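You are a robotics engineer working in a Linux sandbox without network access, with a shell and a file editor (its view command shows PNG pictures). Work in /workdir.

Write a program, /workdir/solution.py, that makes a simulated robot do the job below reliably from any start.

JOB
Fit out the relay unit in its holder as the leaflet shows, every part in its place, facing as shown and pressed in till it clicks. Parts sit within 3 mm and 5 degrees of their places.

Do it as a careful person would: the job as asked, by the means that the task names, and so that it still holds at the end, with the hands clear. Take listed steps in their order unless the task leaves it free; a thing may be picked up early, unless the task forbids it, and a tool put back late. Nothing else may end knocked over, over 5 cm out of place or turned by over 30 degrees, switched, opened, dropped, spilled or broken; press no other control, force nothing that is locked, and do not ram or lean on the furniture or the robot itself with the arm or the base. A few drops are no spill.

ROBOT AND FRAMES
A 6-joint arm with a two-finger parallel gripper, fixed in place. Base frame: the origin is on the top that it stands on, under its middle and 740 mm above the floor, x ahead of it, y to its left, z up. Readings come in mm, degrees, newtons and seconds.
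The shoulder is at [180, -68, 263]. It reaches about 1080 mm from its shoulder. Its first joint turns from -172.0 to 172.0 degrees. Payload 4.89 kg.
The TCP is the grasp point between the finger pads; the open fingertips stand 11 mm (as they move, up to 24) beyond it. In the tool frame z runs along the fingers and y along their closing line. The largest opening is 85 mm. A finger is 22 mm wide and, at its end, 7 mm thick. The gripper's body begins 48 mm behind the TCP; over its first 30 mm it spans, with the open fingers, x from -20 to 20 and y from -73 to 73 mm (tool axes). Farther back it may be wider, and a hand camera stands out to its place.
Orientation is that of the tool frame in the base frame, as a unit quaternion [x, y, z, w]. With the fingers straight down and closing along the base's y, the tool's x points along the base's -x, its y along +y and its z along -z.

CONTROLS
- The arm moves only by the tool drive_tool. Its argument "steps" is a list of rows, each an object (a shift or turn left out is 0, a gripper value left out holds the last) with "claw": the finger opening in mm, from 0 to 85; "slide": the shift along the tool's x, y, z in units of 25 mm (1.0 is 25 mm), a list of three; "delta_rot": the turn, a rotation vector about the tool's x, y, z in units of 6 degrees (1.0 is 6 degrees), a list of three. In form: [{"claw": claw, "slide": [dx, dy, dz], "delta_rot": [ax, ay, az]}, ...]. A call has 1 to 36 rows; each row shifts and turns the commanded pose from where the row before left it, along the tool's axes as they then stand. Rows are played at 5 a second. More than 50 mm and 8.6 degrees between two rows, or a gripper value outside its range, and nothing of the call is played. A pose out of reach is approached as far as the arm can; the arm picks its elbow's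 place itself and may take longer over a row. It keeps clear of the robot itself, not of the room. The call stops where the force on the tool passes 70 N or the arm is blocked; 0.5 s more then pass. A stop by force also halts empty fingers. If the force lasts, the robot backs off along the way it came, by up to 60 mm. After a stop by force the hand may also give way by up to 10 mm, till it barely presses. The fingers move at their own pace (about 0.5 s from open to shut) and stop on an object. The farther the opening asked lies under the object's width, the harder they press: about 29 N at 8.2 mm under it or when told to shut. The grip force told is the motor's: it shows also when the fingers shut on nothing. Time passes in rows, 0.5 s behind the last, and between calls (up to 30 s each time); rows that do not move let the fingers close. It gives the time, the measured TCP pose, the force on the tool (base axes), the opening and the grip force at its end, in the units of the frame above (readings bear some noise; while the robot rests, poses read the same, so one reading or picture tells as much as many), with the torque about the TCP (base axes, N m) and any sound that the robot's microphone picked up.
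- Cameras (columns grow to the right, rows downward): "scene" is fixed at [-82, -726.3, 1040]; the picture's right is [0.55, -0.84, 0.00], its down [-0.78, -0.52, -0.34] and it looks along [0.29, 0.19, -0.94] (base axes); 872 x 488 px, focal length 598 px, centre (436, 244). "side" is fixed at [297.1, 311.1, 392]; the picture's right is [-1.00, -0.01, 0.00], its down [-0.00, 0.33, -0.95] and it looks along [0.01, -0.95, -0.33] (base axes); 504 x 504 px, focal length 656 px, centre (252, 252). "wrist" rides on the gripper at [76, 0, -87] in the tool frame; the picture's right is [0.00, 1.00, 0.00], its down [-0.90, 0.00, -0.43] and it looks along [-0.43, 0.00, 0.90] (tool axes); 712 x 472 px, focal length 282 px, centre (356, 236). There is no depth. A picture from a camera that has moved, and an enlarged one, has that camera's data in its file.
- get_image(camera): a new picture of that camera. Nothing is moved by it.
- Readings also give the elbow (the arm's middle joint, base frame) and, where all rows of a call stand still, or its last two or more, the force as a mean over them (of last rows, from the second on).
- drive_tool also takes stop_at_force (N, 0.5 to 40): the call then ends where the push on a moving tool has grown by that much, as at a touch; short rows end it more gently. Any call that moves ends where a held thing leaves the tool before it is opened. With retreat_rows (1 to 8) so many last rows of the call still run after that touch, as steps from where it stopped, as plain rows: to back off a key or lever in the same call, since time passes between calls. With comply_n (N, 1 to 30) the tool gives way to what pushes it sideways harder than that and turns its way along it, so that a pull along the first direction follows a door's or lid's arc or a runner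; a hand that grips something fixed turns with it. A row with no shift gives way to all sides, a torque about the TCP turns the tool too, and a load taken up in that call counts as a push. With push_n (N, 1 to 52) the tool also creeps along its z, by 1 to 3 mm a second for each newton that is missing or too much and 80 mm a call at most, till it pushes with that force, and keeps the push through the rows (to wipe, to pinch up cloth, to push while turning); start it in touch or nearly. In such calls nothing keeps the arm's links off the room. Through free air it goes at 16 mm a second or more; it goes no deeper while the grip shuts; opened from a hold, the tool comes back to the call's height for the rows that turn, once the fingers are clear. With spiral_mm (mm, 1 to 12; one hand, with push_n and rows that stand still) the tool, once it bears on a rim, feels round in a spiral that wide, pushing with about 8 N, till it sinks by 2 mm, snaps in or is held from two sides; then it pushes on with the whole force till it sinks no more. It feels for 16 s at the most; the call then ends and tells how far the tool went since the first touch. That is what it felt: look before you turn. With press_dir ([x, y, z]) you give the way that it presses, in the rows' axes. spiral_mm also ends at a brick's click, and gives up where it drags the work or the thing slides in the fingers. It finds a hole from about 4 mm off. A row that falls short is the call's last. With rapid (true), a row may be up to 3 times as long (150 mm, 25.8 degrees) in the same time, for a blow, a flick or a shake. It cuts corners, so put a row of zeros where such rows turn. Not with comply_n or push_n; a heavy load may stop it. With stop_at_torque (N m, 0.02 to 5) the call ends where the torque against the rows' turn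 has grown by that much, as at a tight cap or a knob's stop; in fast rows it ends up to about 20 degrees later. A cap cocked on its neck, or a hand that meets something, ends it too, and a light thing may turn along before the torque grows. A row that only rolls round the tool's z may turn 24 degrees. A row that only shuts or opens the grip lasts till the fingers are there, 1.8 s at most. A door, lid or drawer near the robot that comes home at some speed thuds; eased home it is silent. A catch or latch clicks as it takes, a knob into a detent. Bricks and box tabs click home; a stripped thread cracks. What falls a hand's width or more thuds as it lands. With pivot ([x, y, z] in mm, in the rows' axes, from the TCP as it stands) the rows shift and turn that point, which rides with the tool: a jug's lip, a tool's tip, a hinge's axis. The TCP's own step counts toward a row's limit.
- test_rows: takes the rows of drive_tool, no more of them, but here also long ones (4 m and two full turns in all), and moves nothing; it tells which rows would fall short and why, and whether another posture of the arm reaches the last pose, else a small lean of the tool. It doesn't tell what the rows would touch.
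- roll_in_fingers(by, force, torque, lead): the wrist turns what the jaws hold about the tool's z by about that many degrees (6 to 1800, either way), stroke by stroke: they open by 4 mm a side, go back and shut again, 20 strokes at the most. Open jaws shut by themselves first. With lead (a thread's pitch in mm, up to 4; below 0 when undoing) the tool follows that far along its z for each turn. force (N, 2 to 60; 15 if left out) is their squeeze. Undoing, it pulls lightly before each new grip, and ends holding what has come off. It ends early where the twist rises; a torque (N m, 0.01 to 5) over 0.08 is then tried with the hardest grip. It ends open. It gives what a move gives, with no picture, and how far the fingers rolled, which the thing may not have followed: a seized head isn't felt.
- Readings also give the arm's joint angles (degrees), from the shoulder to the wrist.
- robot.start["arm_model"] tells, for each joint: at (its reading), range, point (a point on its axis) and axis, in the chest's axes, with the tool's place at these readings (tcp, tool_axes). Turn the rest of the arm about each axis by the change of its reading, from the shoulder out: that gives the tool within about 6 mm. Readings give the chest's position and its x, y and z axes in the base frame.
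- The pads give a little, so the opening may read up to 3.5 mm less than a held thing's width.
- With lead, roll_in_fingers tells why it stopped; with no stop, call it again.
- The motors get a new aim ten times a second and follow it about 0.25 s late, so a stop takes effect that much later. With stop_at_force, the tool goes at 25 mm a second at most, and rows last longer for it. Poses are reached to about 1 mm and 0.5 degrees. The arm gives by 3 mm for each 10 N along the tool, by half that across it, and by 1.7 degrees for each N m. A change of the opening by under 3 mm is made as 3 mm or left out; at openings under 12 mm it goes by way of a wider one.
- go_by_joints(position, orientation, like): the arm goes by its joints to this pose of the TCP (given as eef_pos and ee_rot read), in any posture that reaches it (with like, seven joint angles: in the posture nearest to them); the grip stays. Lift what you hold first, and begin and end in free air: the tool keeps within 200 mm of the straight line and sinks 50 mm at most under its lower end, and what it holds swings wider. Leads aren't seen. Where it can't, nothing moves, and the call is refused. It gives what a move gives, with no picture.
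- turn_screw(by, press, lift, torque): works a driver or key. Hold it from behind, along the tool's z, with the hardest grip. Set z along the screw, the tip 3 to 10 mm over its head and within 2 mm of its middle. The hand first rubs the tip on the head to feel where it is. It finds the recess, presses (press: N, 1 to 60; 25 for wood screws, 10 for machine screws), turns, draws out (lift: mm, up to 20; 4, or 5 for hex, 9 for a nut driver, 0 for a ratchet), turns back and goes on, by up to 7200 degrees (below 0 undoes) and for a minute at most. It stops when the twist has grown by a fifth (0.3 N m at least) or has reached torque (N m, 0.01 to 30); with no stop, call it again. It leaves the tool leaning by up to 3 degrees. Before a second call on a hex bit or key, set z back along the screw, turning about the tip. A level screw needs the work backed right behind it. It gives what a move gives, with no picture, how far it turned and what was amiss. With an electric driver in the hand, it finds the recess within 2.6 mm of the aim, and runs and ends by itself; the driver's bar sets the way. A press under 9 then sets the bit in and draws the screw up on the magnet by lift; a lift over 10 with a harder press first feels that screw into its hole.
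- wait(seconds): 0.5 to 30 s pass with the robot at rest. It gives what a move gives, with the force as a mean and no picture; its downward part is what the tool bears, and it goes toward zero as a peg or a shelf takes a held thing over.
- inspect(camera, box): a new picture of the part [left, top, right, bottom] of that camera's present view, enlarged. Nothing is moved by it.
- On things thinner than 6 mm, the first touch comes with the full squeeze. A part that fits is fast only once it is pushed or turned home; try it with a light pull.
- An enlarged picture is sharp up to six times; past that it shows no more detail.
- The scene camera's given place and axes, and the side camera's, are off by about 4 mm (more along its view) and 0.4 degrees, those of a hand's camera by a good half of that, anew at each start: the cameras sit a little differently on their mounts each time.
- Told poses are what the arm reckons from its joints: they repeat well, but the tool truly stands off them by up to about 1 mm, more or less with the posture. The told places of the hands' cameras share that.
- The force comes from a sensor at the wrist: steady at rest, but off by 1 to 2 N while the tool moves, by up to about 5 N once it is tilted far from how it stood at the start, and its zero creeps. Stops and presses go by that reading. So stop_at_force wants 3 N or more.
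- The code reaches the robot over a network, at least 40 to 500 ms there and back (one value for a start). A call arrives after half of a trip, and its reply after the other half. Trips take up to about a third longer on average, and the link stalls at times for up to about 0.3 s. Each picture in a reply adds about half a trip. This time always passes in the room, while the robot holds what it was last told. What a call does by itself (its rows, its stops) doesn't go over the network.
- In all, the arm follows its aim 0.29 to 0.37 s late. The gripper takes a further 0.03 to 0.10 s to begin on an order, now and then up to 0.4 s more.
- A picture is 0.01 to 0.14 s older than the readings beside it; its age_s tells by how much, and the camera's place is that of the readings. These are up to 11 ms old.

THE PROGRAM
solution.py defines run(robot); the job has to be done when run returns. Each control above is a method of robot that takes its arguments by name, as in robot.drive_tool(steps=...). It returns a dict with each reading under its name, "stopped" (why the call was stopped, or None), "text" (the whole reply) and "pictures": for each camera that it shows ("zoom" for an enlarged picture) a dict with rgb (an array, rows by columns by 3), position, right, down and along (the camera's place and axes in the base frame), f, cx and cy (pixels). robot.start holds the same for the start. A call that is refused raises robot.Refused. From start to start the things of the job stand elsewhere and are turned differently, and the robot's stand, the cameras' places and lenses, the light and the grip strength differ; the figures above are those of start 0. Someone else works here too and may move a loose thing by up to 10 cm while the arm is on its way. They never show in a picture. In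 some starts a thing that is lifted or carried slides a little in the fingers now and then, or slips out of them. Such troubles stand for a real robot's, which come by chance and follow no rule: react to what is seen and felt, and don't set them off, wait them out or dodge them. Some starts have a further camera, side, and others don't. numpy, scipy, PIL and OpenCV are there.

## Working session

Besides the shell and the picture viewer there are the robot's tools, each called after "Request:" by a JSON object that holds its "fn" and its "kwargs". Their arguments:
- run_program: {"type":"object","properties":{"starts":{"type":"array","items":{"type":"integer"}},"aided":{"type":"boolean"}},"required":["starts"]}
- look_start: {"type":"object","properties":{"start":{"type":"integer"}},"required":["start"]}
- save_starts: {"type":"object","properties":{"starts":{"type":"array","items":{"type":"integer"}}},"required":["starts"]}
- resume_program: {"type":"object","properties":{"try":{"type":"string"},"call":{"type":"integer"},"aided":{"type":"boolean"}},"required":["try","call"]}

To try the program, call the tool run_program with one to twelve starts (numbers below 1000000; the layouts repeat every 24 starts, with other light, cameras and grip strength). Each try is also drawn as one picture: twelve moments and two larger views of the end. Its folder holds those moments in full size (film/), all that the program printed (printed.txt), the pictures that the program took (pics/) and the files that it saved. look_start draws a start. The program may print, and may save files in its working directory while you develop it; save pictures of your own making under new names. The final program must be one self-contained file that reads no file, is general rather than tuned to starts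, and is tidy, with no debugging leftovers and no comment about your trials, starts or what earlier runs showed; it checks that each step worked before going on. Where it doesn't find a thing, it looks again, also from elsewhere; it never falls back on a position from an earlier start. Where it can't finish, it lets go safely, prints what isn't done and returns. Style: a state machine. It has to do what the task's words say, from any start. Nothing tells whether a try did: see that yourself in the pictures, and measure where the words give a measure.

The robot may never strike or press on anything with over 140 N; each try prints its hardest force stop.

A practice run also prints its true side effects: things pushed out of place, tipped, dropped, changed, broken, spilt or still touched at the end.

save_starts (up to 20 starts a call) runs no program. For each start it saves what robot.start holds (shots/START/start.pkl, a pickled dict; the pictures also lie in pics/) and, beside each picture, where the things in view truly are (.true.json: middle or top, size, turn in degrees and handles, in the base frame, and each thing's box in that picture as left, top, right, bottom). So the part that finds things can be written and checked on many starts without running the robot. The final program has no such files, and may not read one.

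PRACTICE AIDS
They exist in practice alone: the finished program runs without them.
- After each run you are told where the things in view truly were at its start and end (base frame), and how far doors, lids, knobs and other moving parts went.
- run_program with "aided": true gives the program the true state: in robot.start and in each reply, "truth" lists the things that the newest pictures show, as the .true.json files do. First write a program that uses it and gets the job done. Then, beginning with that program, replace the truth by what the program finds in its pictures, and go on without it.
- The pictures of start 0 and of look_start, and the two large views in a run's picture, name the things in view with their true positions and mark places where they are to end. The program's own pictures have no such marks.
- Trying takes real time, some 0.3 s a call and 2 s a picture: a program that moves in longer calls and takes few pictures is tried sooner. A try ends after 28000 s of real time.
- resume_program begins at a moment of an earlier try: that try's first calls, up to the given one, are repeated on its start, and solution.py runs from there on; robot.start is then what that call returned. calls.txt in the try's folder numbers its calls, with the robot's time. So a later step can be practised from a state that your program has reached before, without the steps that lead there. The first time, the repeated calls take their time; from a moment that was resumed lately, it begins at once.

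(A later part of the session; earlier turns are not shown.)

```bash
cd /workdir && cat src/a_geometry.py src/b_things.py
```

```text
from contextlib import suppress
from copy import copy
from enum import Enum, auto
from functools import lru_cache
from itertools import islice, product

import cv2
import numpy as np
from scipy.spatial import ConvexHull
from scipy.spatial.transform import Rotation


# --------------------------------------------------------------------------------------
# Poses (4 x 4 matrices; mm and degrees)
# --------------------------------------------------------------------------------------

UP = np.array([0.0, 0.0, 1.0])


def turn(vector):
    return Rotation.from_rotvec(np.asarray(vector, float), degrees=True).as_matrix()


def turn_of(matrix):
    return Rotation.from_matrix(matrix[:3, :3]).as_rotvec(degrees=True)


def pose(place=(0, 0, 0), axes=None):
    result = np.eye(4)
    result[:3, 3] = place
    if axes is not None:
        result[:3, :3] = axes
    return result


def flat_pose(x, y, z, yaw):
    return pose((x, y, z), turn((0, 0, yaw)))


def inverse(frame):
    return pose(-frame[:3, :3].T @ frame[:3, 3], frame[:3, :3].T)


def carry(frame, points):
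    return np.asarray(points, float) @ frame[:3, :3].T + frame[:3, 3]


def shifted(frame, by):
    return pose(frame[:3, 3] + by, frame[:3, :3])


def unit(vectors):
    vectors = np.asarray(vectors, float)
    return vectors / np.maximum(np.linalg.norm(vectors, axis=-1, keepdims=True), 1e-9)


def heading(vector):
    return np.degrees(np.arctan2(vector[1], vector[0]))


def wrapped(angle):
    return (angle + 180.0) % 360.0 - 180.0


def best_first(options):
    """Tuples in the order of their first entry, a score, from the highest down."""
    return sorted(options, key=lambda option: -option[0])


def apart(a, b):
    """Distance and angle between two poses."""
    return np.linalg.norm(a[:3, 3] - b[:3, 3]), np.linalg.norm(turn_of(inverse(a) @ b))


# --------------------------------------------------------------------------------------
# Shapes: unions of convex solids, with the edges and faces that a camera sees of them
# --------------------------------------------------------------------------------------

def rectangle(width, depth, x=0.0, y=0.0):
    return np.array([(-1, -1), (1, -1), (1, 1), (-1, 1)]) * (width / 2, depth / 2) + (x, y)


def keyed(width, depth, cut, x=0.0, y=0.0):
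    """A rectangle with its two rear corners cut off."""
    w, d = width / 2, depth / 2
    outline = [(-w, -d), (w, -d), (w, d - cut), (w - cut, d), (cut - w, d), (-w, d - cut)]
    return np.array(outline) + (x, y)


def circle(diameter, x=0.0, y=0.0, corners=24):
    angles = np.arange(corners) * 2 * np.pi / corners
    return np.c_[np.cos(angles), np.sin(angles)] * diameter / 2 + (x, y)


class Solid:
    """An upright convex prism; fillet is the radius of its edges. A faint one seldom shows."""

    def __init__(self, outline, bottom, top, paint, fillet=0.0, top_outline=None, faint=False):
        n = len(outline)
        upper = outline if top_outline is None else top_outline
        self.paint, self.fillet, self.faint = paint, fillet, faint
        self.corners = np.r_[np.c_[outline, np.full(n, bottom)], np.c_[upper, np.full(n, top)]]
        self.faces = [list(range(n))[::-1], list(range(n, 2 * n))]
        self.faces += [[i, (i + 1) % n, n + (i + 1) % n, n + i] for i in range(n)]
        rings = [self.corners[face] for face in self.faces]
        self.normals = unit([np.cross(r[1] - r[0], r[2] - r[1]) for r in rings])
        self.offsets = np.array([normal @ r[0] for normal, r in zip(self.normals, rings)])
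        self.edges = []
        for i in range(n):
            j = (i + 1) % n
            self.edges += [(i, j, 0, 2 + i), (n + i, n + j, 1, 2 + i), (j, n + j, 2 + i, 2 + j)]

    def depth(self, points):
        """How far the points lie inside (below zero: at least that far outside)."""
        return -(points @ self.normals.T - self.offsets).max(axis=-1)

    def hides(self, eye, points, margin):
        """Which points lie behind this solid, grown by margin, as seen from eye."""
        if self.paint == "tinted":
            return np.zeros(len(points), bool)
        start = self.normals @ eye - self.offsets - margin
        rate = (points - eye) @ self.normals.T
        rate = np.where(np.abs(rate) < 1e-9, 1e-9, rate)
        along = -start / rate
        enter = np.where(rate < 0, along, 0.0).max(axis=1)
        leave = np.where(rate > 0, along, 1.0).min(axis=1)
        return enter < np.minimum(leave, 1.0)


class Mark:
    """A flat patch on a face: a label, a hole, a screw head."""

    def __init__(self, corners, normal, paint, faint=False):
        self.corners, self.normal = np.array(corners, float), np.array(normal, float)
        self.paint, self.faint = paint, faint


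def top_mark(outline, z, paint):
    return Mark(np.c_[outline, np.full(len(outline), z)], UP, paint)


def front_mark(outline, y, paint):
    return Mark(np.c_[outline[:, 0], np.full(len(outline), y), outline[:, 1]], (0, -1, 0), paint)


def spots_on(corners, spacing):
    """Points spread evenly over a flat convex polygon, clear of its rim."""
    middle = corners.mean(axis=0)
    along = unit(corners[1] - corners[0])
    normal = unit(np.cross(along, corners[2] - corners[1]))
    axes = np.array([along, np.cross(normal, along)])
    flat = (corners - middle) @ axes.T
    ticks = []
    for low, high in zip(flat.min(axis=0), flat.max(axis=0)):
        count = max(1, round((high - low) / spacing))
        ticks.append(low + (high - low) * (np.arange(count) + 0.5) / count)
    grid = np.stack(np.meshgrid(*ticks), axis=-1).reshape(-1, 2)
    inside = [cv2.pointPolygonTest(flat.astype(np.float32), tuple(spot), True) > 0.5 for spot in grid]
    return middle + grid[inside] @ axes


class Shape:
    """Solids and marks, sampled along their edges and over their faces."""

    def __init__(self, solids, marks=(), spacing=1.0, faces=True):
        self.solids, self.marks = list(solids), list(marks)
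        self.corners = np.concatenate([solid.corners for solid in self.solids])
        self.cores = np.array([solid.corners.mean(axis=0) for solid in self.solids])
        self.middle = (self.corners.min(axis=0) + self.corners.max(axis=0)) / 2
        self.radius = np.linalg.norm(self.corners - self.middle, axis=1).max()
        self.sample_edges(spacing)
        if faces:
            self.sample_faces(3 * spacing)

    def sample_edges(self, spacing):
        lines = []
        for number, solid in enumerate(self.solids):
            for i, j, a, b in solid.edges:
                lines.append((solid.corners[i], solid.corners[j], solid.normals[a], solid.normals[b],
                              (solid.fillet, number, solid.faint)))
        for mark in self.marks:
            for a, b in zip(mark.corners, np.roll(mark.corners, -1, axis=0)):
                lines.append((a, b, mark.normal, mark.normal, (0.0, -1, mark.faint)))
        rows = []
        for a, b, left, right, traits in lines:
            length = np.linalg.norm(b - a)
            count, rim = max(1, int(length / spacing)), min(0.5, (traits[0] + 0.3) / length)
            for t in rim + (1 - 2 * rim) * (np.arange(count) + 0.5) / count:
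                rows.append(np.r_[a + (b - a) * t, (b - a) / length, left, right, traits])
        rows = np.array(rows)
        self.points, self.runs, self.left, self.right = (rows[:, k:k + 3] for k in (0, 3, 6, 9))
        self.fillets, self.owners, self.faint = rows[:, 12], rows[:, 13].astype(int), rows[:, 14] > 0
        self.bend = np.sum(self.left * self.right, axis=1)

    def sample_faces(self, spacing):
        rows = []
        for mark in self.marks:
            rows += [(spot, mark.normal, -1, mark.paint) for spot in spots_on(mark.corners, spacing)
                     if not mark.faint]
        marked = np.array([row[0] for row in rows]).reshape(-1, 3)
        for number, solid in enumerate(self.solids):
            for face, normal in zip(solid.faces, solid.normals):
                rows += [(spot, normal, number, solid.paint) for spot in spots_on(solid.corners[face], spacing)
                         if not solid.faint and np.all(np.linalg.norm(marked - spot, axis=1) > spacing)]
        self.spots, self.facing, self.spot_owners, self.paints = (np.array(column) for column in zip(*rows))

    def hidden(self, eye, points, owners):
        result = np.zeros(len(points), bool)
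        for number, solid in enumerate(self.solids):
            result |= solid.hides(eye, points, -0.04) & (owners != number)
        return result

    def seen_edges(self, eye):
        """Index, place and 'is on the outline' of the edge samples that show from eye."""
        sight = unit(eye - self.points)
        left, right = np.sum(sight * self.left, axis=1), np.sum(sight * self.right, axis=1)
        outline = (left > 0) != (right > 0)
        crease = (np.minimum(left, right) > 0.12) & (self.bend < 0.9)
        mark = (self.owners < 0) & (left > 0.25)
        middle = unit(self.left + self.right)
        grazing = unit(np.cross(sight, self.runs))
        grazing *= np.sign(np.sum(grazing * middle, axis=1))[:, None]
        core = self.points - self.fillets[:, None] * (self.left + self.right) / (1 + self.bend)[:, None]
        points = core + self.fillets[:, None] * np.where(outline[:, None], grazing, middle)
        index = np.flatnonzero(outline | crease | mark)
        index = index[~self.hidden(eye, self.points[index], self.owners[index])]
        return index, points[index], outline[index]

    def seen_spots(self, eye):
        """Index of the face samples that show from eye."""
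        index = np.flatnonzero(np.sum(unit(eye - self.spots) * self.facing, axis=1) > 0.3)
        return index[~self.hidden(eye, self.spots[index], self.spot_owners[index])]


def resting_poses(shape):
    """The poses in which the shape rests on a level floor, its middle over the origin."""
    hull, found = ConvexHull(shape.corners), []
    for *down, offset in hull.equations:
        height = -(shape.middle @ down + offset)
        touching = shape.corners[np.abs(shape.corners @ down + offset) < 0.3]
        axes = Rotation.align_vectors([-UP], [down])[0].as_matrix()
        foot = cv2.convexHull(((touching - shape.middle) @ axes.T)[:, :2].astype(np.float32))
        if cv2.pointPolygonTest(foot, (0, 0), True) > 0.5 and all(rest[2, :3] @ down > -0.99 for rest in found):
            found.append(pose(height * UP - axes @ shape.middle, axes))
    return found


def gap(first, second, enough=10.0):
    """The room between two (place, shape), told up to 'enough'; below zero they overlap."""
    least = enough
    for (place, shape), (other_place, other) in ((first, second), (second, first)):
        points = carry(inverse(other_place) @ place, np.r_[shape.points, shape.cores])
        low, high = other.corners.min(axis=0) - enough, other.corners.max(axis=0) + enough
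        points = points[np.all((points > low) & (points < high), axis=1)]
        if len(points):
            least = min(least, *(-solid.depth(points).max() for solid in other.solids))
    return least


def lowest(place, shape):
    return carry(place, shape.corners)[:, 2].min()


class Relief:
    """A map of how high things stand over the table round a centre, a cell to the millimetre."""

    HALF = 800

    def __init__(self, centre, bodies):
        self.corner = np.rint(centre[:2]) - self.HALF
        self.heights = np.zeros((2 * self.HALF, 2 * self.HALF), np.float32)
        for place, shape in bodies:
            for solid in shape.solids:
                self.add(place, solid)

    def add(self, place, solid):
        columns, rows = self.cells(carry(place, solid.corners))
        window = np.s_[columns.min():columns.max() + 1, rows.min():rows.max() + 1]
        feet = np.moveaxis(np.mgrid[window], 0, -1) + self.corner - place[:2, 3]
        normals = solid.normals @ place[:3, :3].T
        rising = normals[:, 2] >= 0
        levels = (solid.offsets - feet @ normals[:, :2].T) / np.where(rising, 1, -1) / (np.abs(normals[:, 2]) + 1e-6)
        top, bottom = levels[..., rising].min(axis=-1), levels[..., ~rising].max(axis=-1)
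        self.heights[window] = np.maximum(self.heights[window], np.where(top >= bottom, top + place[2, 3], 0))

    def cells(self, points):
        cells = np.clip(np.rint(points[..., :2] - self.corner), 0, 2 * self.HALF - 1).astype(int)
        return cells[..., 0], cells[..., 1]

    def at(self, points):
        return self.heights[self.cells(points)]

    def headroom(self, spots, points):
        """For each spot, how high the points that are set off from it stay over things."""
        columns, rows = self.cells(np.array([spots.min(axis=0) + points.min(axis=0), spots.max(axis=0) + points.max(axis=0)]))
        highest = self.heights[columns[0]:columns[1] + 1, rows[0]:rows[1] + 1].max()
        points = spots[:, None] + points[points[:, 2] <= points[:, 2].min() + highest]
        return (points[..., 2] - self.at(points)).min(axis=1)

    def widened(self, margin):
        """The same map, with everything wider by the margin all round."""
        result = copy(self)
        result.heights = cv2.dilate(self.heights, cv2.getStructuringElement(cv2.MORPH_ELLIPSE, (2 * margin + 1,) * 2))
        return result


# --------------------------------------------------------------------------------------
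# The parts, the board and the order of the leaflet
# A part's frame stands under its foot; x runs along the board, y to the board's rear.
# --------------------------------------------------------------------------------------

TRAY_FLOOR = 4.0
BOARD_TOP = 19.5
SOCKET_FLOOR = 20.75
SOCKET_RIM = 27.0
RAIL_TOP = 31.0


class Kind:
    """A kind of part. body, and foot if given, are boxes (x, y, z ranges) that the jaws may take
    it by, period is the turn about z after which its outline repeats, and rack the height of
    what it stands in. rests are the ways in which it can lie on a floor."""

    def __init__(self, name, shape, body, period=360, rack=0.0, foot=None):
        self.name, self.shape, self.rack = name, shape, rack
        body, sole = np.array(body, float), shape.corners[shape.corners[:, 2] == 0]
        column = np.c_[np.maximum(sole.min(axis=0), body[:, 0]), np.minimum(sole.max(axis=0), body[:, 1])]
        column[2] = 0, body[2, 1]
        self.grips = [(0, body), (1, body), (2, column)] + ([] if foot is None else [(1, np.array(foot))])
        self.top = np.r_[body[:2].mean(axis=1), body[2, 1]]
        self.spins = [flat_pose(0, 0, 0, angle) for angle in range(0, 360, period)]
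        self.upright, self.rests = pose(rack * UP), []
        for rest in resting_poses(shape):
            rest = min((rest @ spin for spin in self.spins), key=lambda same: round(abs(same[2, 0]), 2))
            if all(rest[2, :3] @ other[2, :3] < 0.99 for other in self.rests):
                self.rests.append(rest)

    def turned_like(self, place, other):
        """Of the places that look the same as this one, that which is turned most like the other."""
        return max((place @ spin for spin in self.spins), key=lambda same: np.sum(same[:3, :3] * other[:3, :3]))

    def handiest(self, place, board):
        """Of the places that look the same as this one, that with its front up, or else facing as the board does."""
        return max((place @ spin for spin in self.spins), key=lambda same: same[:3, 1] @ (board[:3, 1] - 5 * UP))


def relay(paint):
    shape = Shape([Solid(keyed(12.7, 29, 4), 0, 6.2, "black"),
                   Solid(rectangle(12.6, 25, 0, -2), 6.2, 26.5, paint, 0.8),
                   Solid(rectangle(10.1, 5.7, 0, -11.1), 26.5, 27, "white")])
    return Kind(paint + " relay", shape, [(-6.3, 6.3), (-14.5, 10.5), (6.2, 26.5)])


def block(name, width, poles, paint):
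    places = (np.arange(poles) - (poles - 1) / 2) * 7.6
    holes = [front_mark(rectangle(4.6, 6.2, x, 13.7), -7.46, "black") for x in places]
    screws = [top_mark(circle(4.0, x, 1.3, 12), 23.9, "steel") for x in places]
    shape = Shape([Solid(keyed(width, 10.8, 3.9), 0, 6.5, paint),
                   Solid(rectangle(width - 0.2, 14.9), 6.5, 23.6, paint, 0.8)], holes + screws)
    return Kind(name, shape, [(0.1 - width / 2, width / 2 - 0.1), (-7.45, 7.45), (6.5, 23.6)])


def fuse(paint):
    blades = [Solid(rectangle(5.2, 0.8, x), 0, 6.5, "steel", faint=True) for x in (-4.6, 4.6)]
    shape = Shape([Solid(rectangle(19, 5.4), 6.5, 19, paint, 0.8)] + blades, spacing=0.5)
    return Kind(paint + " fuse", shape, [(-9.5, 9.5), (-2.7, 2.7), (6.5, 19)], 180, 3.0)


def processor():
    shape = Shape([Solid(keyed(36, 10, 4), 0, 6.9, "black"),
                   Solid(rectangle(43.8, 23.9), 6.9, 8.4, "blue", 0.2),
                   Solid(rectangle(30.9, 21, -4.4), 8.4, 17.1, "steel", 0.8),
                   Solid(rectangle(5.3, 7.9, 17.2), 8.4, 10.5, "black", 0.6)])
    return Kind("processor module", shape, [(-19.85, 11.05), (-10.5, 10.5), (8.4, 17.1)], foot=[(-14, 14), (-5, 5), (0, 6.9)])


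def buzzer():
    shape = Shape([Solid(circle(15.8, corners=12), 0, 6.5, "black"),
                   Solid(circle(23), 6.5, 17.75, "cream"),
                   Solid(circle(23), 17.75, 18.75, "cream", top_outline=circle(21))],
                  [top_mark(circle(3.7, corners=12), 18.75, "black")])
    return Kind("buzzer", shape, [(-11.5, 11.5), (-11.5, 11.5), (6.5, 17.75)], 2)


def heat_sink():
    fins = [Solid(rectangle(1.5, 24.1, (i - 3.5) * 4.06), 8.3, 26.2, "grey", 0.3) for i in range(8)]
    shape = Shape([Solid(rectangle(26, 18), 0, 5, "grey"),
                   Solid(rectangle(29.8, 24.1), 5, 8.3, "grey", 0.3)] + fins)
    return Kind("heat sink", shape, [(-15, 15), (-12, 12), (5, 26.2)], 180)


def guard():
    inside = [Mark(np.c_[rectangle(128.5, 40.8), np.full(4, 16.3 + side * z)], side * UP, "tinted", faint=True)
              for side, z in product((1, -1), (-16.3, 14.3))]
    shape = Shape([Solid(rectangle(132.5, 44.8), 0, 32.6, "tinted", 0.3)], inside, spacing=2.0)
    return Kind("relay guard", shape, [(-66.25, 66.25), (-22.4, 22.4), (0, 32.6)], 180)


ORANGE_RELAY, BLUE_RELAY = relay("orange"), relay("blue")
TERMINAL, SUPPLY = block("terminal block", 31, 4, "green"), block("supply block", 17, 2, "grey")
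YELLOW_FUSE, RED_FUSE = fuse("yellow"), fuse("red")
PROCESSOR, BUZZER, HEAT_SINK, GUARD = processor(), buzzer(), heat_sink(), guard()


class Step:
    """One part of the leaflet: its kind, its seat in the board's frame, and how deep that lies in its socket."""

    def __init__(self, name, kind, x, y, z=SOCKET_FLOOR, mouth=SOCKET_RIM):
        self.name, self.kind, self.seat, self.depth = name, kind, pose((x, y, z)), mouth - z


STEPS = [Step("K1", ORANGE_RELAY, -80, 37), Step("K2", BLUE_RELAY, -48, 37),
         Step("K3", BLUE_RELAY, -16, 37), Step("K4", ORANGE_RELAY, 16, 37),
         Step("U1", PROCESSOR, -64, -10),
         Step("F1", YELLOW_FUSE, -2, -9), Step("F2", RED_FUSE, 34, -9),
         Step("B1", BUZZER, 82, -9), Step("U2", HEAT_SINK, 76, 37),
         Step("X1", TERMINAL, -75, -46), Step("X2", TERMINAL, -20, -46), Step("X3", SUPPLY, 60, -46),
         Step("rails", GUARD, -32, 37, BOARD_TOP, RAIL_TOP)]


def board_sockets():
    sockets = [(keyed(18.5, 34.7, 5.7, x, 37), SOCKET_RIM, "white") for x in (-80, -48, -16, 16)]
    sockets += [(keyed(41.7, 15.7, 5.7, -64, -10), SOCKET_RIM, "white"),
                (rectangle(31.8, 23.7, 76, 37), 25.5, "white"),
                (circle(22, 82, -9, 12), 26.55, "white"),
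                (keyed(22.7, 16.7, 5.7, 60, -46), SOCKET_RIM, "white")]
    sockets += [(keyed(36.7, 16.7, 5.7, x, -46), SOCKET_RIM, "green") for x in (-75, -20)]
    sockets += [(rectangle(20, 6.9, x, -9), SOCKET_RIM, "black") for x in (-2, 34)]
    solids = [Solid(outline, BOARD_TOP, top, paint) for outline, top, paint in sockets]
    for x in (-92.75, 28.75):
        solids += [Solid(rectangle(4.6, 39.2, x, 37), BOARD_TOP, 28, "black"),
                   Solid(rectangle(4.6, 39.2, x, 37), 28, RAIL_TOP, "black", top_outline=rectangle(2, 36, x, 37))]
    return solids


BOARD = Shape(board_sockets(), spacing=1.5)
HOLDER = Solid(rectangle(228, 140), 0, BOARD_TOP - 0.2, "steel")
BOARD_SLAB = Shape([Solid(rectangle(212, 121), 0, BOARD_TOP, "green")], spacing=3.0, faces=False)
BOARD_AFAR = Shape(board_sockets() + BOARD_SLAB.solids + [HOLDER], spacing=3.0)
BOARD_BODY = Shape(board_sockets() + [HOLDER, Solid(rectangle(240, 154), 0, 5, "steel")], spacing=3.0, faces=False)
TRAY_AFAR = Shape([Solid(rectangle(200, 250), 0, 12, "white")], spacing=6.0)
TRAY = Shape([Solid(rectangle(200, 250), 0, TRAY_FLOOR, "white")]
             + [Solid(rectangle(6, 250, x), 0, 12, "white") for x in (-97, 97)]
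             + [Solid(rectangle(200, 6, 0, y), 0, 12, "white") for y in (-122, 122)], spacing=4.0, faces=False)
FUSE_STAND = Shape([Solid(rectangle(83.5, 27.7), 0, 3.2, "black", 0.5)]
                   + [Solid(rectangle(25.2, 12, x), 3.2, 9.6, "black") for x in (-25, 25)], spacing=1.5)
LEAFLET_FOOT = Shape([Solid(rectangle(420, 14, 0, 7), 0, 3, "white")], spacing=2.0)
LEAFLET = Shape([Solid(rectangle(450, 210, 0, 101), 0, 275, "white", top_outline=rectangle(470, 50, 0, 145))],
                spacing=10.0, faces=False)


# --------------------------------------------------------------------------------------
# The hand, in the tool frame
# --------------------------------------------------------------------------------------

CAMERA_ON_TOOL = pose((75.67, 0.06, -86.94), turn((0, -25.5, 0)) @ turn((0, 0, 90)))
WIDEST = 85


def fingertip(opening):
    """How far the fingertips stand beyond the TCP."""
    return np.sqrt(57.5 ** 2 - (opening / 2 - 5.6) ** 2) - 33.0


@lru_cache(maxsize=None)
def hand_shape(opening):
    tip, half = fingertip(opening), opening / 2
    solids = [Solid(rectangle(40, 146), -78, -54, "black"), Solid(circle(86, corners=8), -200, -72, "black"),
              Solid(rectangle(76, 50, 63), -112, -62, "black")]
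    for side in (-1, 1):
        def section(width, inner, outer):
            return rectangle(width, outer - inner, 0, side * (inner + outer) / 2)
        solids += [Solid(section(22, half, half + 7.5), tip - 37.5, tip, "black"),
                   Solid(section(16, half + 7, half + 14), tip - 37.5, tip - 11, "black"),
                   Solid(section(40, min(half, 16), 73), -54, tip - 37.5, "black",
                         top_outline=section(38, half + 2, half + 24))]
    return Shape(solids, spacing=3.0)
```

```bash
cd /workdir && cat src/c_vision.py
```

```text
# --------------------------------------------------------------------------------------
# Pictures, and fitting a shape to their edges
# --------------------------------------------------------------------------------------

EDGE_NOISE = 0.3

# Each paint: its tints from palest to fullest as (log R/G, log B/G), the scatter about them,
# and its least and greatest brightness as a log ratio to the picture's bright parts.
PAINTS = {
    "orange": ((0.22, -0.14), (0.52, -0.45), (0.68, -1.40), 0.10, -1.3, 1.0),
    "red": ((0.35, -0.02), (1.70, -0.20), 0.14, -1.7, 1.0),
    "yellow": ((0.12, -0.45), (0.21, -2.20), 0.12, -1.6, 1.0),
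    "green": ((-0.22, -0.16), (-1.10, -0.75), 0.10, -1.6, 1.0),
    "blue": ((-0.10, 0.21), (-0.40, 0.52), (-0.90, 0.66), 0.10, -1.7, 1.0),
    "cream": ((0.02, -0.07), (0.05, -0.13), 0.035, -0.7, 1.0),
    "tinted": ((-0.07, 0.02), (-0.20, 0.06), 0.035, -0.9, 0.4),
    "grey": ((0.00, 0.01), (-0.04, 0.06), 0.05, -1.6, -0.1),
    "steel": ((0.00, 0.00), (-0.16, 0.06), 0.07, -2.0, 1.0),
    "white": ((0.00, 0.00), (0.02, -0.06), 0.09, -0.5, 1.0),
    "black": ((0.00, 0.00), (-0.05, 0.05), 0.15, -4.0, -0.9),
}


def camera_pose(picture):
    axes = np.c_[picture["right"], picture["down"], picture["along"]]
    return pose(picture["position"], Rotation.from_matrix(axes).as_matrix())


def sample(image, pixels):
    x, y = (np.atleast_2d(pixels[..., k] - 0.5).astype(np.float32) for k in (0, 1))
    values = cv2.remap(image, x, y, cv2.INTER_LINEAR, borderMode=cv2.BORDER_REPLICATE)
    return values.reshape(pixels.shape[:-1] + image.shape[2:])


def tint(colours):
    logs = np.log(colours.astype(np.float32) + 8)
    return logs[..., ::2] - logs[..., 1:2]


def palest_tint(rgb):
    """A guess at a camera's colour cast: the tint of the palest parts of its picture."""
    colours = rgb[::3, ::3].reshape(-1, 3)
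    colours = colours[colours.max(axis=1) < 250]
    ranks = np.argsort(colours.min(axis=1))
    return np.median(tint(colours[ranks[int(0.85 * len(ranks)):int(0.98 * len(ranks))]]), axis=0)


class View:
    """A picture and its camera. blockers are (place, shape) that may hide what is sought."""

    def __init__(self, picture, mount=None, cast=None, blockers=()):
        self.rgb = picture["rgb"]
        self.cast = palest_tint(self.rgb) if cast is None else cast
        self.bright = np.log(np.percentile(self.rgb[::3, ::3].max(axis=2), 90) + 8.0)
        self.tone = cv2.GaussianBlur(np.sqrt(self.rgb.astype(np.float32) + 4), (0, 0), 0.8)
        grain = np.median(np.linalg.norm(self.tone[::3, 2::3] - self.tone[::3, :-2:3], axis=2))
        self.faint = max(0.2, 3 * grain)
        self.told = camera_pose(picture)
        self.frame = self.told if mount is None else self.told @ mount
        self.focal, self.centre = picture["f"], np.array([picture["cx"], picture["cy"]], float)
        self.size = np.array(self.rgb.shape[1::-1], float)
        self.blockers = list(blockers)

    @property
    def eye(self):
        return self.frame[:3, 3]

    def local(self, points):
        return (points - self.eye) @ self.frame[:3, :3]

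    def project(self, points):
        local = self.local(points)
        return local[..., :2] / np.maximum(local[..., 2:], 1e-3) * self.focal + self.centre

    def shows(self, points, margin=0.8):
        """Which points lie in the picture and behind no blocker."""
        pixels = self.project(points)
        result = np.all((pixels > 4) & (pixels < self.size - 4), axis=1)
        for place, shape in self.blockers:
            back = inverse(place)
            eye, near = carry(back, self.eye), carry(back, points)
            for solid in shape.solids:
                if solid.depth(eye) < -margin:
                    result &= ~solid.hides(eye, near, margin)
        return result

    def clear(self):
        """A mask of the picture, 255 where no blocker stands."""
        mask = np.full(self.rgb.shape[:2], 255, np.uint8)
        for place, shape in self.blockers:
            for solid in shape.solids:
                corners = carry(place, solid.corners)
                if self.local(corners)[:, 2].min() > 5:
                    cv2.fillConvexPoly(mask, cv2.convexHull(self.project(corners).astype(np.int32)), 0)
        return mask

    def likeness(self, colours, paint):
        """How much each colour looks like the paint, from 0 to 1. Any colour may show through a tinted part."""
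        *shades, scatter, darkest, brightest = PAINTS[paint]
        tints, light, off = tint(colours) - self.cast, np.log(colours.max(axis=-1) + 8.0) - self.bright, np.inf
        for pale, full in zip(shades, shades[1:]):
            span = np.subtract(full, pale)
            nearest = pale + np.clip((tints - pale) @ span / (span @ span), 0, 1)[..., None] * span
            allowed = scatter * (1 + np.linalg.norm(nearest - shades[0], axis=-1))
            off = np.minimum(off, np.linalg.norm(tints - nearest, axis=-1) / allowed)
        beyond = np.maximum(np.maximum(darkest - light, light - brightest), 0) / 0.15
        return np.maximum(np.exp(-0.5 * (off ** 2 + beyond ** 2)), 0.65 * (paint == "tinted")).astype(np.float32)

    def edge_samples(self, shape, place):
        """Places, picture normals and weights of the shape's edge samples in this picture."""
        index, points, outline = shape.seen_edges(carry(inverse(place), self.eye))
        points, runs = carry(place, points), shape.runs[index] @ place[:3, :3].T
        runs = unit(self.project(points + 0.1 * runs) - self.project(points))
        weights = np.where(outline | (shape.owners[index] < 0), 1.0, 0.3) * np.where(shape.faint[index], 0.2, 1.0)
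        keep = self.shows(points)
        return points[keep], np.c_[-runs[:, 1], runs[:, 0]][keep], weights[keep]

    def edge_misses(self, shape, place, reach):
        """For each edge sample: its place, the way that moves it across its edge in the picture,
        how far it lies off the picture's nearest edge (mm), that edge's strength, and a weight."""
        points, normals, weights = self.edge_samples(shape, place)
        if not len(points):
            return points, points, weights, weights, weights
        local, pixels = self.local(points), self.project(points)
        scale = self.focal / local[:, 2]
        span = max(2.0, reach * np.median(scale))
        steps = np.arange(-span - 1.5, span + 1.6, 0.5)
        line = pixels[:, None] + normals[:, None] * steps[None, :, None]
        runs = np.c_[normals[:, 1], -normals[:, 0]][:, None]
        profile = sum(sample(self.tone, line + runs * shift) for shift in (-2, 0, 2)) / 3
        slope, steps = np.linalg.norm(profile[:, 4:] - profile[:, :-4], axis=2), steps[3:-3]
        before, here, after = slope[:, :-2], slope[:, 1:-1], slope[:, 2:]
        peak = (here >= before) & (here > after) & (here > self.faint)
        merit = peak * np.minimum(here, 1.5) * np.exp(-0.5 * (steps / (0.6 * span)) ** 2)
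        best = np.arange(len(points)), merit.argmax(axis=1)
        before, here, after = before[best], here[best], after[best]
        offset = steps[best[1]] + 0.25 * (before - after) / np.minimum(before - 2 * here + after, -1e-6)
        strength = np.where(merit[best] > 0, np.minimum(here, 1.0), 0.0)
        pulls = np.c_[normals, -np.sum(normals * local[:, :2], axis=1) / local[:, 2]] @ self.frame[:3, :3].T
        return points, pulls, np.where(strength > 0, -offset / scale, 0.0), strength, weights

    def support(self, shape, place):
        """The share of the shape's edges that the picture bears out, and how many there are."""
        points, _, misses, strength, weights = self.edge_misses(shape, place, 0.6)
        if not len(points):
            return 0.0, 0.0
        allowed = np.maximum(0.3, 1.0 * self.local(points)[:, 2] / self.focal)
        borne = np.minimum(strength / (2 * self.faint), 1.0) * np.exp(-0.5 * (misses / allowed) ** 4)
        return np.average(borne, weights=weights), weights.sum()

    def paint_match(self, shape, place):
        """How well the picture's colours are those of the shape's faces, and how many show."""
        index = shape.seen_spots(carry(inverse(place), self.eye))
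        index = index[self.shows(carry(place, shape.spots[index]))]
        if not len(index):
            return 0.0, 0.0
        colours, paints = sample(self.rgb, self.project(carry(place, shape.spots[index]))), shape.paints[index]
        groups = [self.likeness(colours[paints == paint], paint) for paint in np.unique(paints)]
        return np.average([g.mean() for g in groups], weights=[len(g) ** 0.5 for g in groups]), len(index)


def motion_rows(points, pulls, about):
    """How each miss grows with a shift (mm) and a turn (degrees) in the frame 'about'."""
    levers = np.radians(np.cross(points - about[:3, 3], pulls))
    return np.c_[pulls @ about[:3, :3], levers @ about[:3, :3]]


def robust_step(rows, misses, weights, state, spread, reach):
    """The step that best cancels the misses, while the state keeps within its spread of zero."""
    step = np.zeros(len(state))
    for _ in range(5):
        trust = weights / (1 + ((misses + rows @ step) / (0.3 * reach)) ** 2) / EDGE_NOISE ** 2
        normal = rows.T @ (rows * trust[:, None]) + np.diag(spread ** -2.0)
        step = -np.linalg.solve(normal, rows.T @ (trust * misses) + state / spread ** 2)
    return step


def moved(place, state, about):
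    return about @ pose(state[:3], turn(state[3:6])) @ inverse(about) @ place


def fit(views, shape, place, spread, reaches, about=None):
    """The place near the given one where the shape's edges best meet those of the pictures.
    spread says how far it may be off, along and about the axes of 'about' (or its own)."""
    about = place if about is None else about
    state, spread = np.zeros(6), np.array(spread, float)
    for reach in reaches:
        found = [view.edge_misses(shape, moved(place, state, about), reach) for view in views]
        points, pulls, misses, strength, weights = (np.concatenate(column) for column in zip(*found))
        rows = motion_rows(points, pulls, shifted(about, about[:3, :3] @ state[:3]))
        state += robust_step(rows, misses, strength * weights, state, spread, reach)
    return moved(place, state, about)


def support(views, shape, place):
    shares, counts = np.array([view.support(shape, place) for view in views]).T
    return float(shares @ counts / max(counts.sum(), 20.0))


def paint_match(views, shape, place):
    shares, counts = np.array([view.paint_match(shape, place) for view in views]).T
    return float(shares @ counts / max(counts.sum(), 1.0))


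def merit(views, shape, place):
    """From 0 to 1: how surely the pictures show the shape at this place."""
    return support(views, shape, place) * (0.25 + 0.75 * paint_match(views, shape, place))


class Sweep:
    """Searches a level area for shapes, on a grid of places and turns. The pictures are laid
    onto the level of each edge and face that a shape shows from above."""

    DIRECTIONS = 8

    def __init__(self, views, centre, half_size, cell, reach):
        self.views, self.centre, self.cell = views, centre, cell
        self.inner = np.ceil(np.array(half_size) / cell).astype(int)
        self.border = int(reach / cell) + 2
        self.size = 2 * (self.inner + self.border) + 1
        self.maps, self.soft = {}, {}
        for view, fineness in product(views, (1, 2)):
            blur = 0.4 * cell / fineness * view.focal / np.linalg.norm(view.eye - centre[:3, 3])
            self.soft[view, fineness] = cv2.GaussianBlur(np.dstack([view.rgb, view.clear()]), (0, 0), max(blur, 0.5))

    def laid(self, view, level, fineness):
        """The picture and the mask of what it shows, on the grid at this level."""
        step = self.cell / fineness
        corner = -(self.inner + self.border) * self.cell
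        size = tuple(int(n) for n in self.size * fineness)
        origin = view.local(carry(self.centre, (*corner, 0)) * (1, 1, 0) + UP * level * self.cell)
        axes = view.frame[:3, :3].T @ self.centre[:3, :2] * step
        lens = np.array([[view.focal, 0, view.centre[0] - 0.5], [0, view.focal, view.centre[1] - 0.5], [0, 0, 1]])
        laid = cv2.warpPerspective(self.soft[view, fineness], lens @ np.c_[axes, origin], size, flags=cv2.INTER_LINEAR | cv2.WARP_INVERSE_MAP)
        return laid[..., :3], cv2.erode(laid[..., 3], np.ones((3, 3))) > 250

    def blend(self, layers):
        total = sum(layer * shown for layer, shown in layers)
        count = sum(shown.astype(np.float32) for _, shown in layers)
        return np.where(count > 0, total / np.maximum(count, 1), 0.2).astype(np.float32)

    def edge_maps(self, level):
        if level not in self.maps:
            layers = []
            for view in self.views:
                colours, shown = self.laid(view, level, 2)
                tone = np.sqrt(colours.astype(np.float32) + 4)
                dx, dy = cv2.Sobel(tone, -1, 1, 0, scale=0.25), cv2.Sobel(tone, -1, 0, 1, scale=0.25)
                xx, xy, yy = ((a * b).sum(axis=2) for a, b in ((dx, dx), (dx, dy), (dy, dy)))
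                slope = np.sqrt(xx + yy)
                strength, doubled = slope ** 2 / (slope ** 2 + 0.5), np.arctan2(2 * xy, xx - yy)
                responses = [strength * np.maximum(np.cos(doubled - 2 * np.pi * k / self.DIRECTIONS), 0) ** 2
                             for k in range(self.DIRECTIONS)]
                layers.append((np.array([cv2.dilate(r, np.ones((3, 3)))[::2, ::2] for r in responses]), shown[::2, ::2]))
            self.maps[level] = self.blend(layers)
        return self.maps[level]

    def paint_map(self, level, paint):
        if (level, paint) not in self.maps:
            layers = [self.laid(view, level, 1) for view in self.views]
            self.maps[level, paint] = self.blend([(view.likeness(colours, paint), shown)
                                                  for view, (colours, shown) in zip(self.views, layers)])
        return self.maps[level, paint]

    def mean_over(self, points, maps):
        """For each place on the grid, the mean of the maps at the points set off from it."""
        width, height = 2 * self.inner + 1
        total = np.zeros((height, width), np.float32)
        for (x, y), layer in zip(np.rint(points[:, :2] / self.cell).astype(int) + self.border, maps):
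            total += layer[y:y + height, x:x + width]
        return total / len(points)

    def best(self, shape, rest, count, turns=(0, 360), apart_by=None):
        """The likeliest (score, place) of the shape, lying as in 'rest' but for a shift and a yaw."""
        above = carry(inverse(rest), carry(rest, shape.middle) + 3000 * UP)
        index, points, _ = shape.seen_edges(above)
        points, runs = carry(rest, points), shape.runs[index] @ rest[:3, :3].T
        level = np.flatnonzero((np.abs(runs[:, 2]) < 0.65) & ~shape.faint[index])
        level = level[::1 + len(level) // 90]
        points, runs = points[level], runs[level]
        index = shape.seen_spots(above)
        index = index[::1 + len(index) // 90]
        spots = carry(rest, shape.spots[index])
        edges = [self.edge_maps(round(z / self.cell)) for z in points[:, 2]]
        paints = [self.paint_map(round(z / self.cell), paint) for z, paint in zip(spots[:, 2], shape.paints[index])]
        scores, yaws = 0.0, 0.0
        for yaw in np.arange(*turns, min(10.0, np.degrees(1.5 * self.cell / shape.radius))):
            spin = turn((0, 0, yaw))
            normals = np.rint((heading(spin @ runs.T) + 90) * self.DIRECTIONS / 180).astype(int) % self.DIRECTIONS
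            score = self.mean_over(points @ spin.T, [maps[k] for maps, k in zip(edges, normals)])
            score *= 0.25 + 0.75 * self.mean_over(spots @ spin.T, paints)
            scores, yaws = np.maximum(score, scores), np.where(score > scores, yaw, yaws)
        found = []
        for _ in range(count):
            row, column = np.unravel_index(scores.argmax(), scores.shape)
            x, y = (np.array([column, row]) - self.inner) * self.cell
            place = self.centre @ flat_pose(x, y, -self.centre[2, 3], yaws[row, column]) @ rest
            found.append((float(scores[row, column]), place))
            cv2.circle(scores, (int(column), int(row)), int((apart_by or 0.5 * shape.radius) / self.cell), 0, -1)
        return found


def best_fit(views, shape, guesses):
    """The merit and place of the best of the fits that begin at these guesses of a resting shape."""
    places = [fit(views, shape, guess, (1.5, 1.5, 0.4, 0.3, 0.3, 3), (1.0, 0.7, 0.5), pose(carry(guess, shape.middle)))
              for guess in guesses]
    return best_first((merit(views, shape, place), place) for place in places)[0]


def polish(views, shape, place):
    """Fits anew from a little aside while that does better, as fins and holes also match one pitch off."""
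    score, steps = merit(views, shape, place), np.kron([[-4], [-2], [2], [4]], np.eye(3)[:2])
    while True:
        better, nearby = best_fit(views, shape, [place @ pose(step) for step in steps])
        if better < score + 0.03:
            return score, place
        score, place = better, nearby


def pinpoint(views, shape, guess, within, turned_by=10, spins=(0,)):
    """The merit and place of a shape that rests near the guess, or is spun from it by one of spins."""
    middle = carry(guess, shape.middle) * (1, 1, 0)
    sweep = Sweep(views, pose(middle), (within, within), max(0.8, shape.radius / 50), 1.1 * shape.radius)
    roughs = [rough for spin in spins
              for _, rough in sweep.best(shape, shifted(guess, -middle), 3, (spin - turned_by, spin + turned_by), 2.0)]
    return best_fit(views, shape, [guess] + roughs)


def locate(views, kind, near):
    """The merit and place of a part within 20 mm of a point, however it lies or leans. The
    first picture, from above, gives likely turns; the others tell how far off it is."""
    shape, steps = kind.shape, np.arange(70) + 0.5
    sweep = Sweep(views[:1], pose(near * (1, 1, 0)), (20, 20), max(1.0, shape.radius / 25), 1.1 * shape.radius)
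    tilts = [turn((np.degrees(np.arccos(1 - 2 * step / len(steps))), 0, 0)) @ turn((0, 0, 137.5 * step)) for step in steps]
    guesses = [guess for axes in [rest[:3, :3] for rest in [kind.upright, *kind.rests]] + tilts
               for guess in sweep.best(shape, pose(near[2] * UP - axes @ shape.middle, axes), 1)]
    found = []
    for _, guess in best_first(guesses)[:24]:
        middle = carry(guess, shape.middle)
        sight = (views[0].eye - middle) / (views[0].eye - middle)[2]
        guess = max((shifted(guess, (height - middle[2]) * sight) for height in np.arange(2, 42 + shape.radius, 2)),
                    key=lambda place: merit(views[1:], shape, place) + 0.3 * paint_match(views[1:], shape, place))
        for reaches in ((3.0, 2.0, 1.5), (1.5, 1.0, 0.7, 0.5)):
            guess = fit(views, shape, guess, (2, 2, 2, 6, 6, 6), reaches, pose(carry(guess, shape.middle)))
        found.append((merit(views, shape, guess) + 0.02 * guess[2, 2], guess))
    return polish(views, shape, best_first(found)[0][1])


def nought_side(view, place):
    """On which side of a fuse's top the nought of its rating stands: 1 for its right, -1 for
    its left, and 0 where the picture doesn't tell."""
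    x, y = np.meshgrid(np.arange(-45, 46) / 10, np.arange(-26, 27) / 10)
    top = carry(place, np.dstack([x, y, np.full(x.shape, 19.0)]))
    if unit(view.eye - top[26, 45]) @ place[:3, 2] < 0.35 or view.shows(top.reshape(-1, 3)).mean() < 0.8:
        return 0
    colours = sample(view.rgb, view.project(top)).astype(np.float32) + 4
    ink = colours.min(axis=2) / colours.max(axis=2)
    ring = (np.hypot(x / 1.6, y / 2.4) < 1) & (np.hypot(x / 0.65, y / 1.6) > 1)
    match = cv2.matchTemplate(ink, cv2.GaussianBlur(ring.astype(np.float32), (0, 0), 2)[6:-6, 28:-28], cv2.TM_CCOEFF_NORMED)
    left, right = match[:, :20].max(), match[:, -20:].max()
    return int(np.sign(right - left)) if max(left, right) > 0.55 and abs(right - left) > 0.15 else 0


def clutter(view, points):
    """How unevenly the picture looks along a grid of points; a bare table gives next to nothing."""
    if not view.shows(points.reshape(-1, 3)).all():
        return np.inf
    tone = sample(view.tone, view.project(points))
    return max(np.percentile(np.linalg.norm(np.diff(tone, axis=axis), axis=2), 99.5) for axis in (0, 1))


def find_in_hand(view, shape, tool, gripped):
    """The support and place of a held shape that was at 'gripped' on the tool. Between the
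    pads it may have sagged and tilted, and, less likely, have slid sideways."""
    closing = tool[:3, 1]
    level = unit(np.cross(closing, UP))
    pads = pose(carry(tool, (0, 0, 18)), np.c_[level, closing, np.cross(level, closing)])
    options = []
    for grid, enough in ((([0], range(0, 8), (0, -5, 5)), 0.55), ((range(-4, 5, 2), range(-2, 16, 2), range(-36, 37, 6)), 0)):
        for aside, sag, tilt in product(*grid):
            guess = moved(tool @ gripped, np.array([aside, 0, -sag, 0, tilt, 0]), pads)
            place = fit([view], shape, guess, (0.08, 0.7, 1.0, 0.7, 1.5, 1.5), (1.0, 0.6), pads)
            share = support([view], shape, place)
            options.append((share - 0.04 * abs(aside) - 0.004 * abs(sag) - 0.004 * abs(tilt), share, place))
        _, share, place = max(options, key=lambda option: option[0])
        if share > enough:
            break
    return share, place


def board_in(view, near):
    """Where the board seems to be in a picture whose camera may be off in any direction."""
    sweep = Sweep([view], near, (24, 24), 1.5, 110)
    roughs = [sweep.best(BOARD, pose(height * UP), 1, (-4, 4))[0][1] for height in range(-18, 19, 3)]
    places = [fit([view], BOARD, rough, (3, 3, 4, 0.3, 0.3, 2), (2.0, 1.5, 1.0, 0.7)) for rough in roughs]
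    return max(places, key=lambda place: support([view], BOARD, place))


def calibrate(views, board):
    """Fits the board's place and the hand camera's true seat together; returns both. Each
    picture also gets a small shift of its own, for the arm's error in that posture."""
    sightings = [board_in(view, board) for view in views]
    board = flat_pose(*sightings[0][:2, 3], 0, np.median([wrapped(heading(s[:3, 0]) - heading(board[:3, 0]))
                                                          for s in sightings]) + heading(board[:3, 0]))
    shifts = [carry(board, BOARD.middle) - carry(sighting, BOARD.middle) for sighting in sightings]
    state = np.r_[np.zeros(12), np.ravel(shifts)]
    spread = np.r_[10, 10, 0.7, 0.1, 0.1, 3, 3, 3, 3, 0.2, 0.2, 0.2, np.full(3 * len(views), 0.15)]
    for reach in (1.5, 1.0, 0.7, 0.5):
        place, mount, found = moved(board, state, board), pose(state[6:9], turn(state[9:12])), []
        for k, view in enumerate(views):
            view.frame = shifted(view.told @ mount, state[12 + 3 * k:15 + 3 * k])
            points, pulls, misses, strength, weights = view.edge_misses(BOARD, place, reach)
            own = np.kron(np.eye(len(views))[k], -pulls)
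            rows = np.c_[motion_rows(points, pulls, place), -motion_rows(points, pulls, view.frame), own]
            found.append((rows, misses, strength * weights))
        state += robust_step(*(np.concatenate(column) for column in zip(*found)), state, spread, reach)
    return moved(board, state, board), pose(state[6:9], turn(state[9:12]))


def colour_cast(view, trays):
    """The tint that the camera gives to the trays' plain grey."""
    spots = np.concatenate([carry(tray, TRAY_AFAR.spots[TRAY_AFAR.facing[:, 2] > 0.5]) for tray in trays])
    return np.median(tint(sample(view.rgb, view.project(spots[view.shows(spots)]))), axis=0)
```

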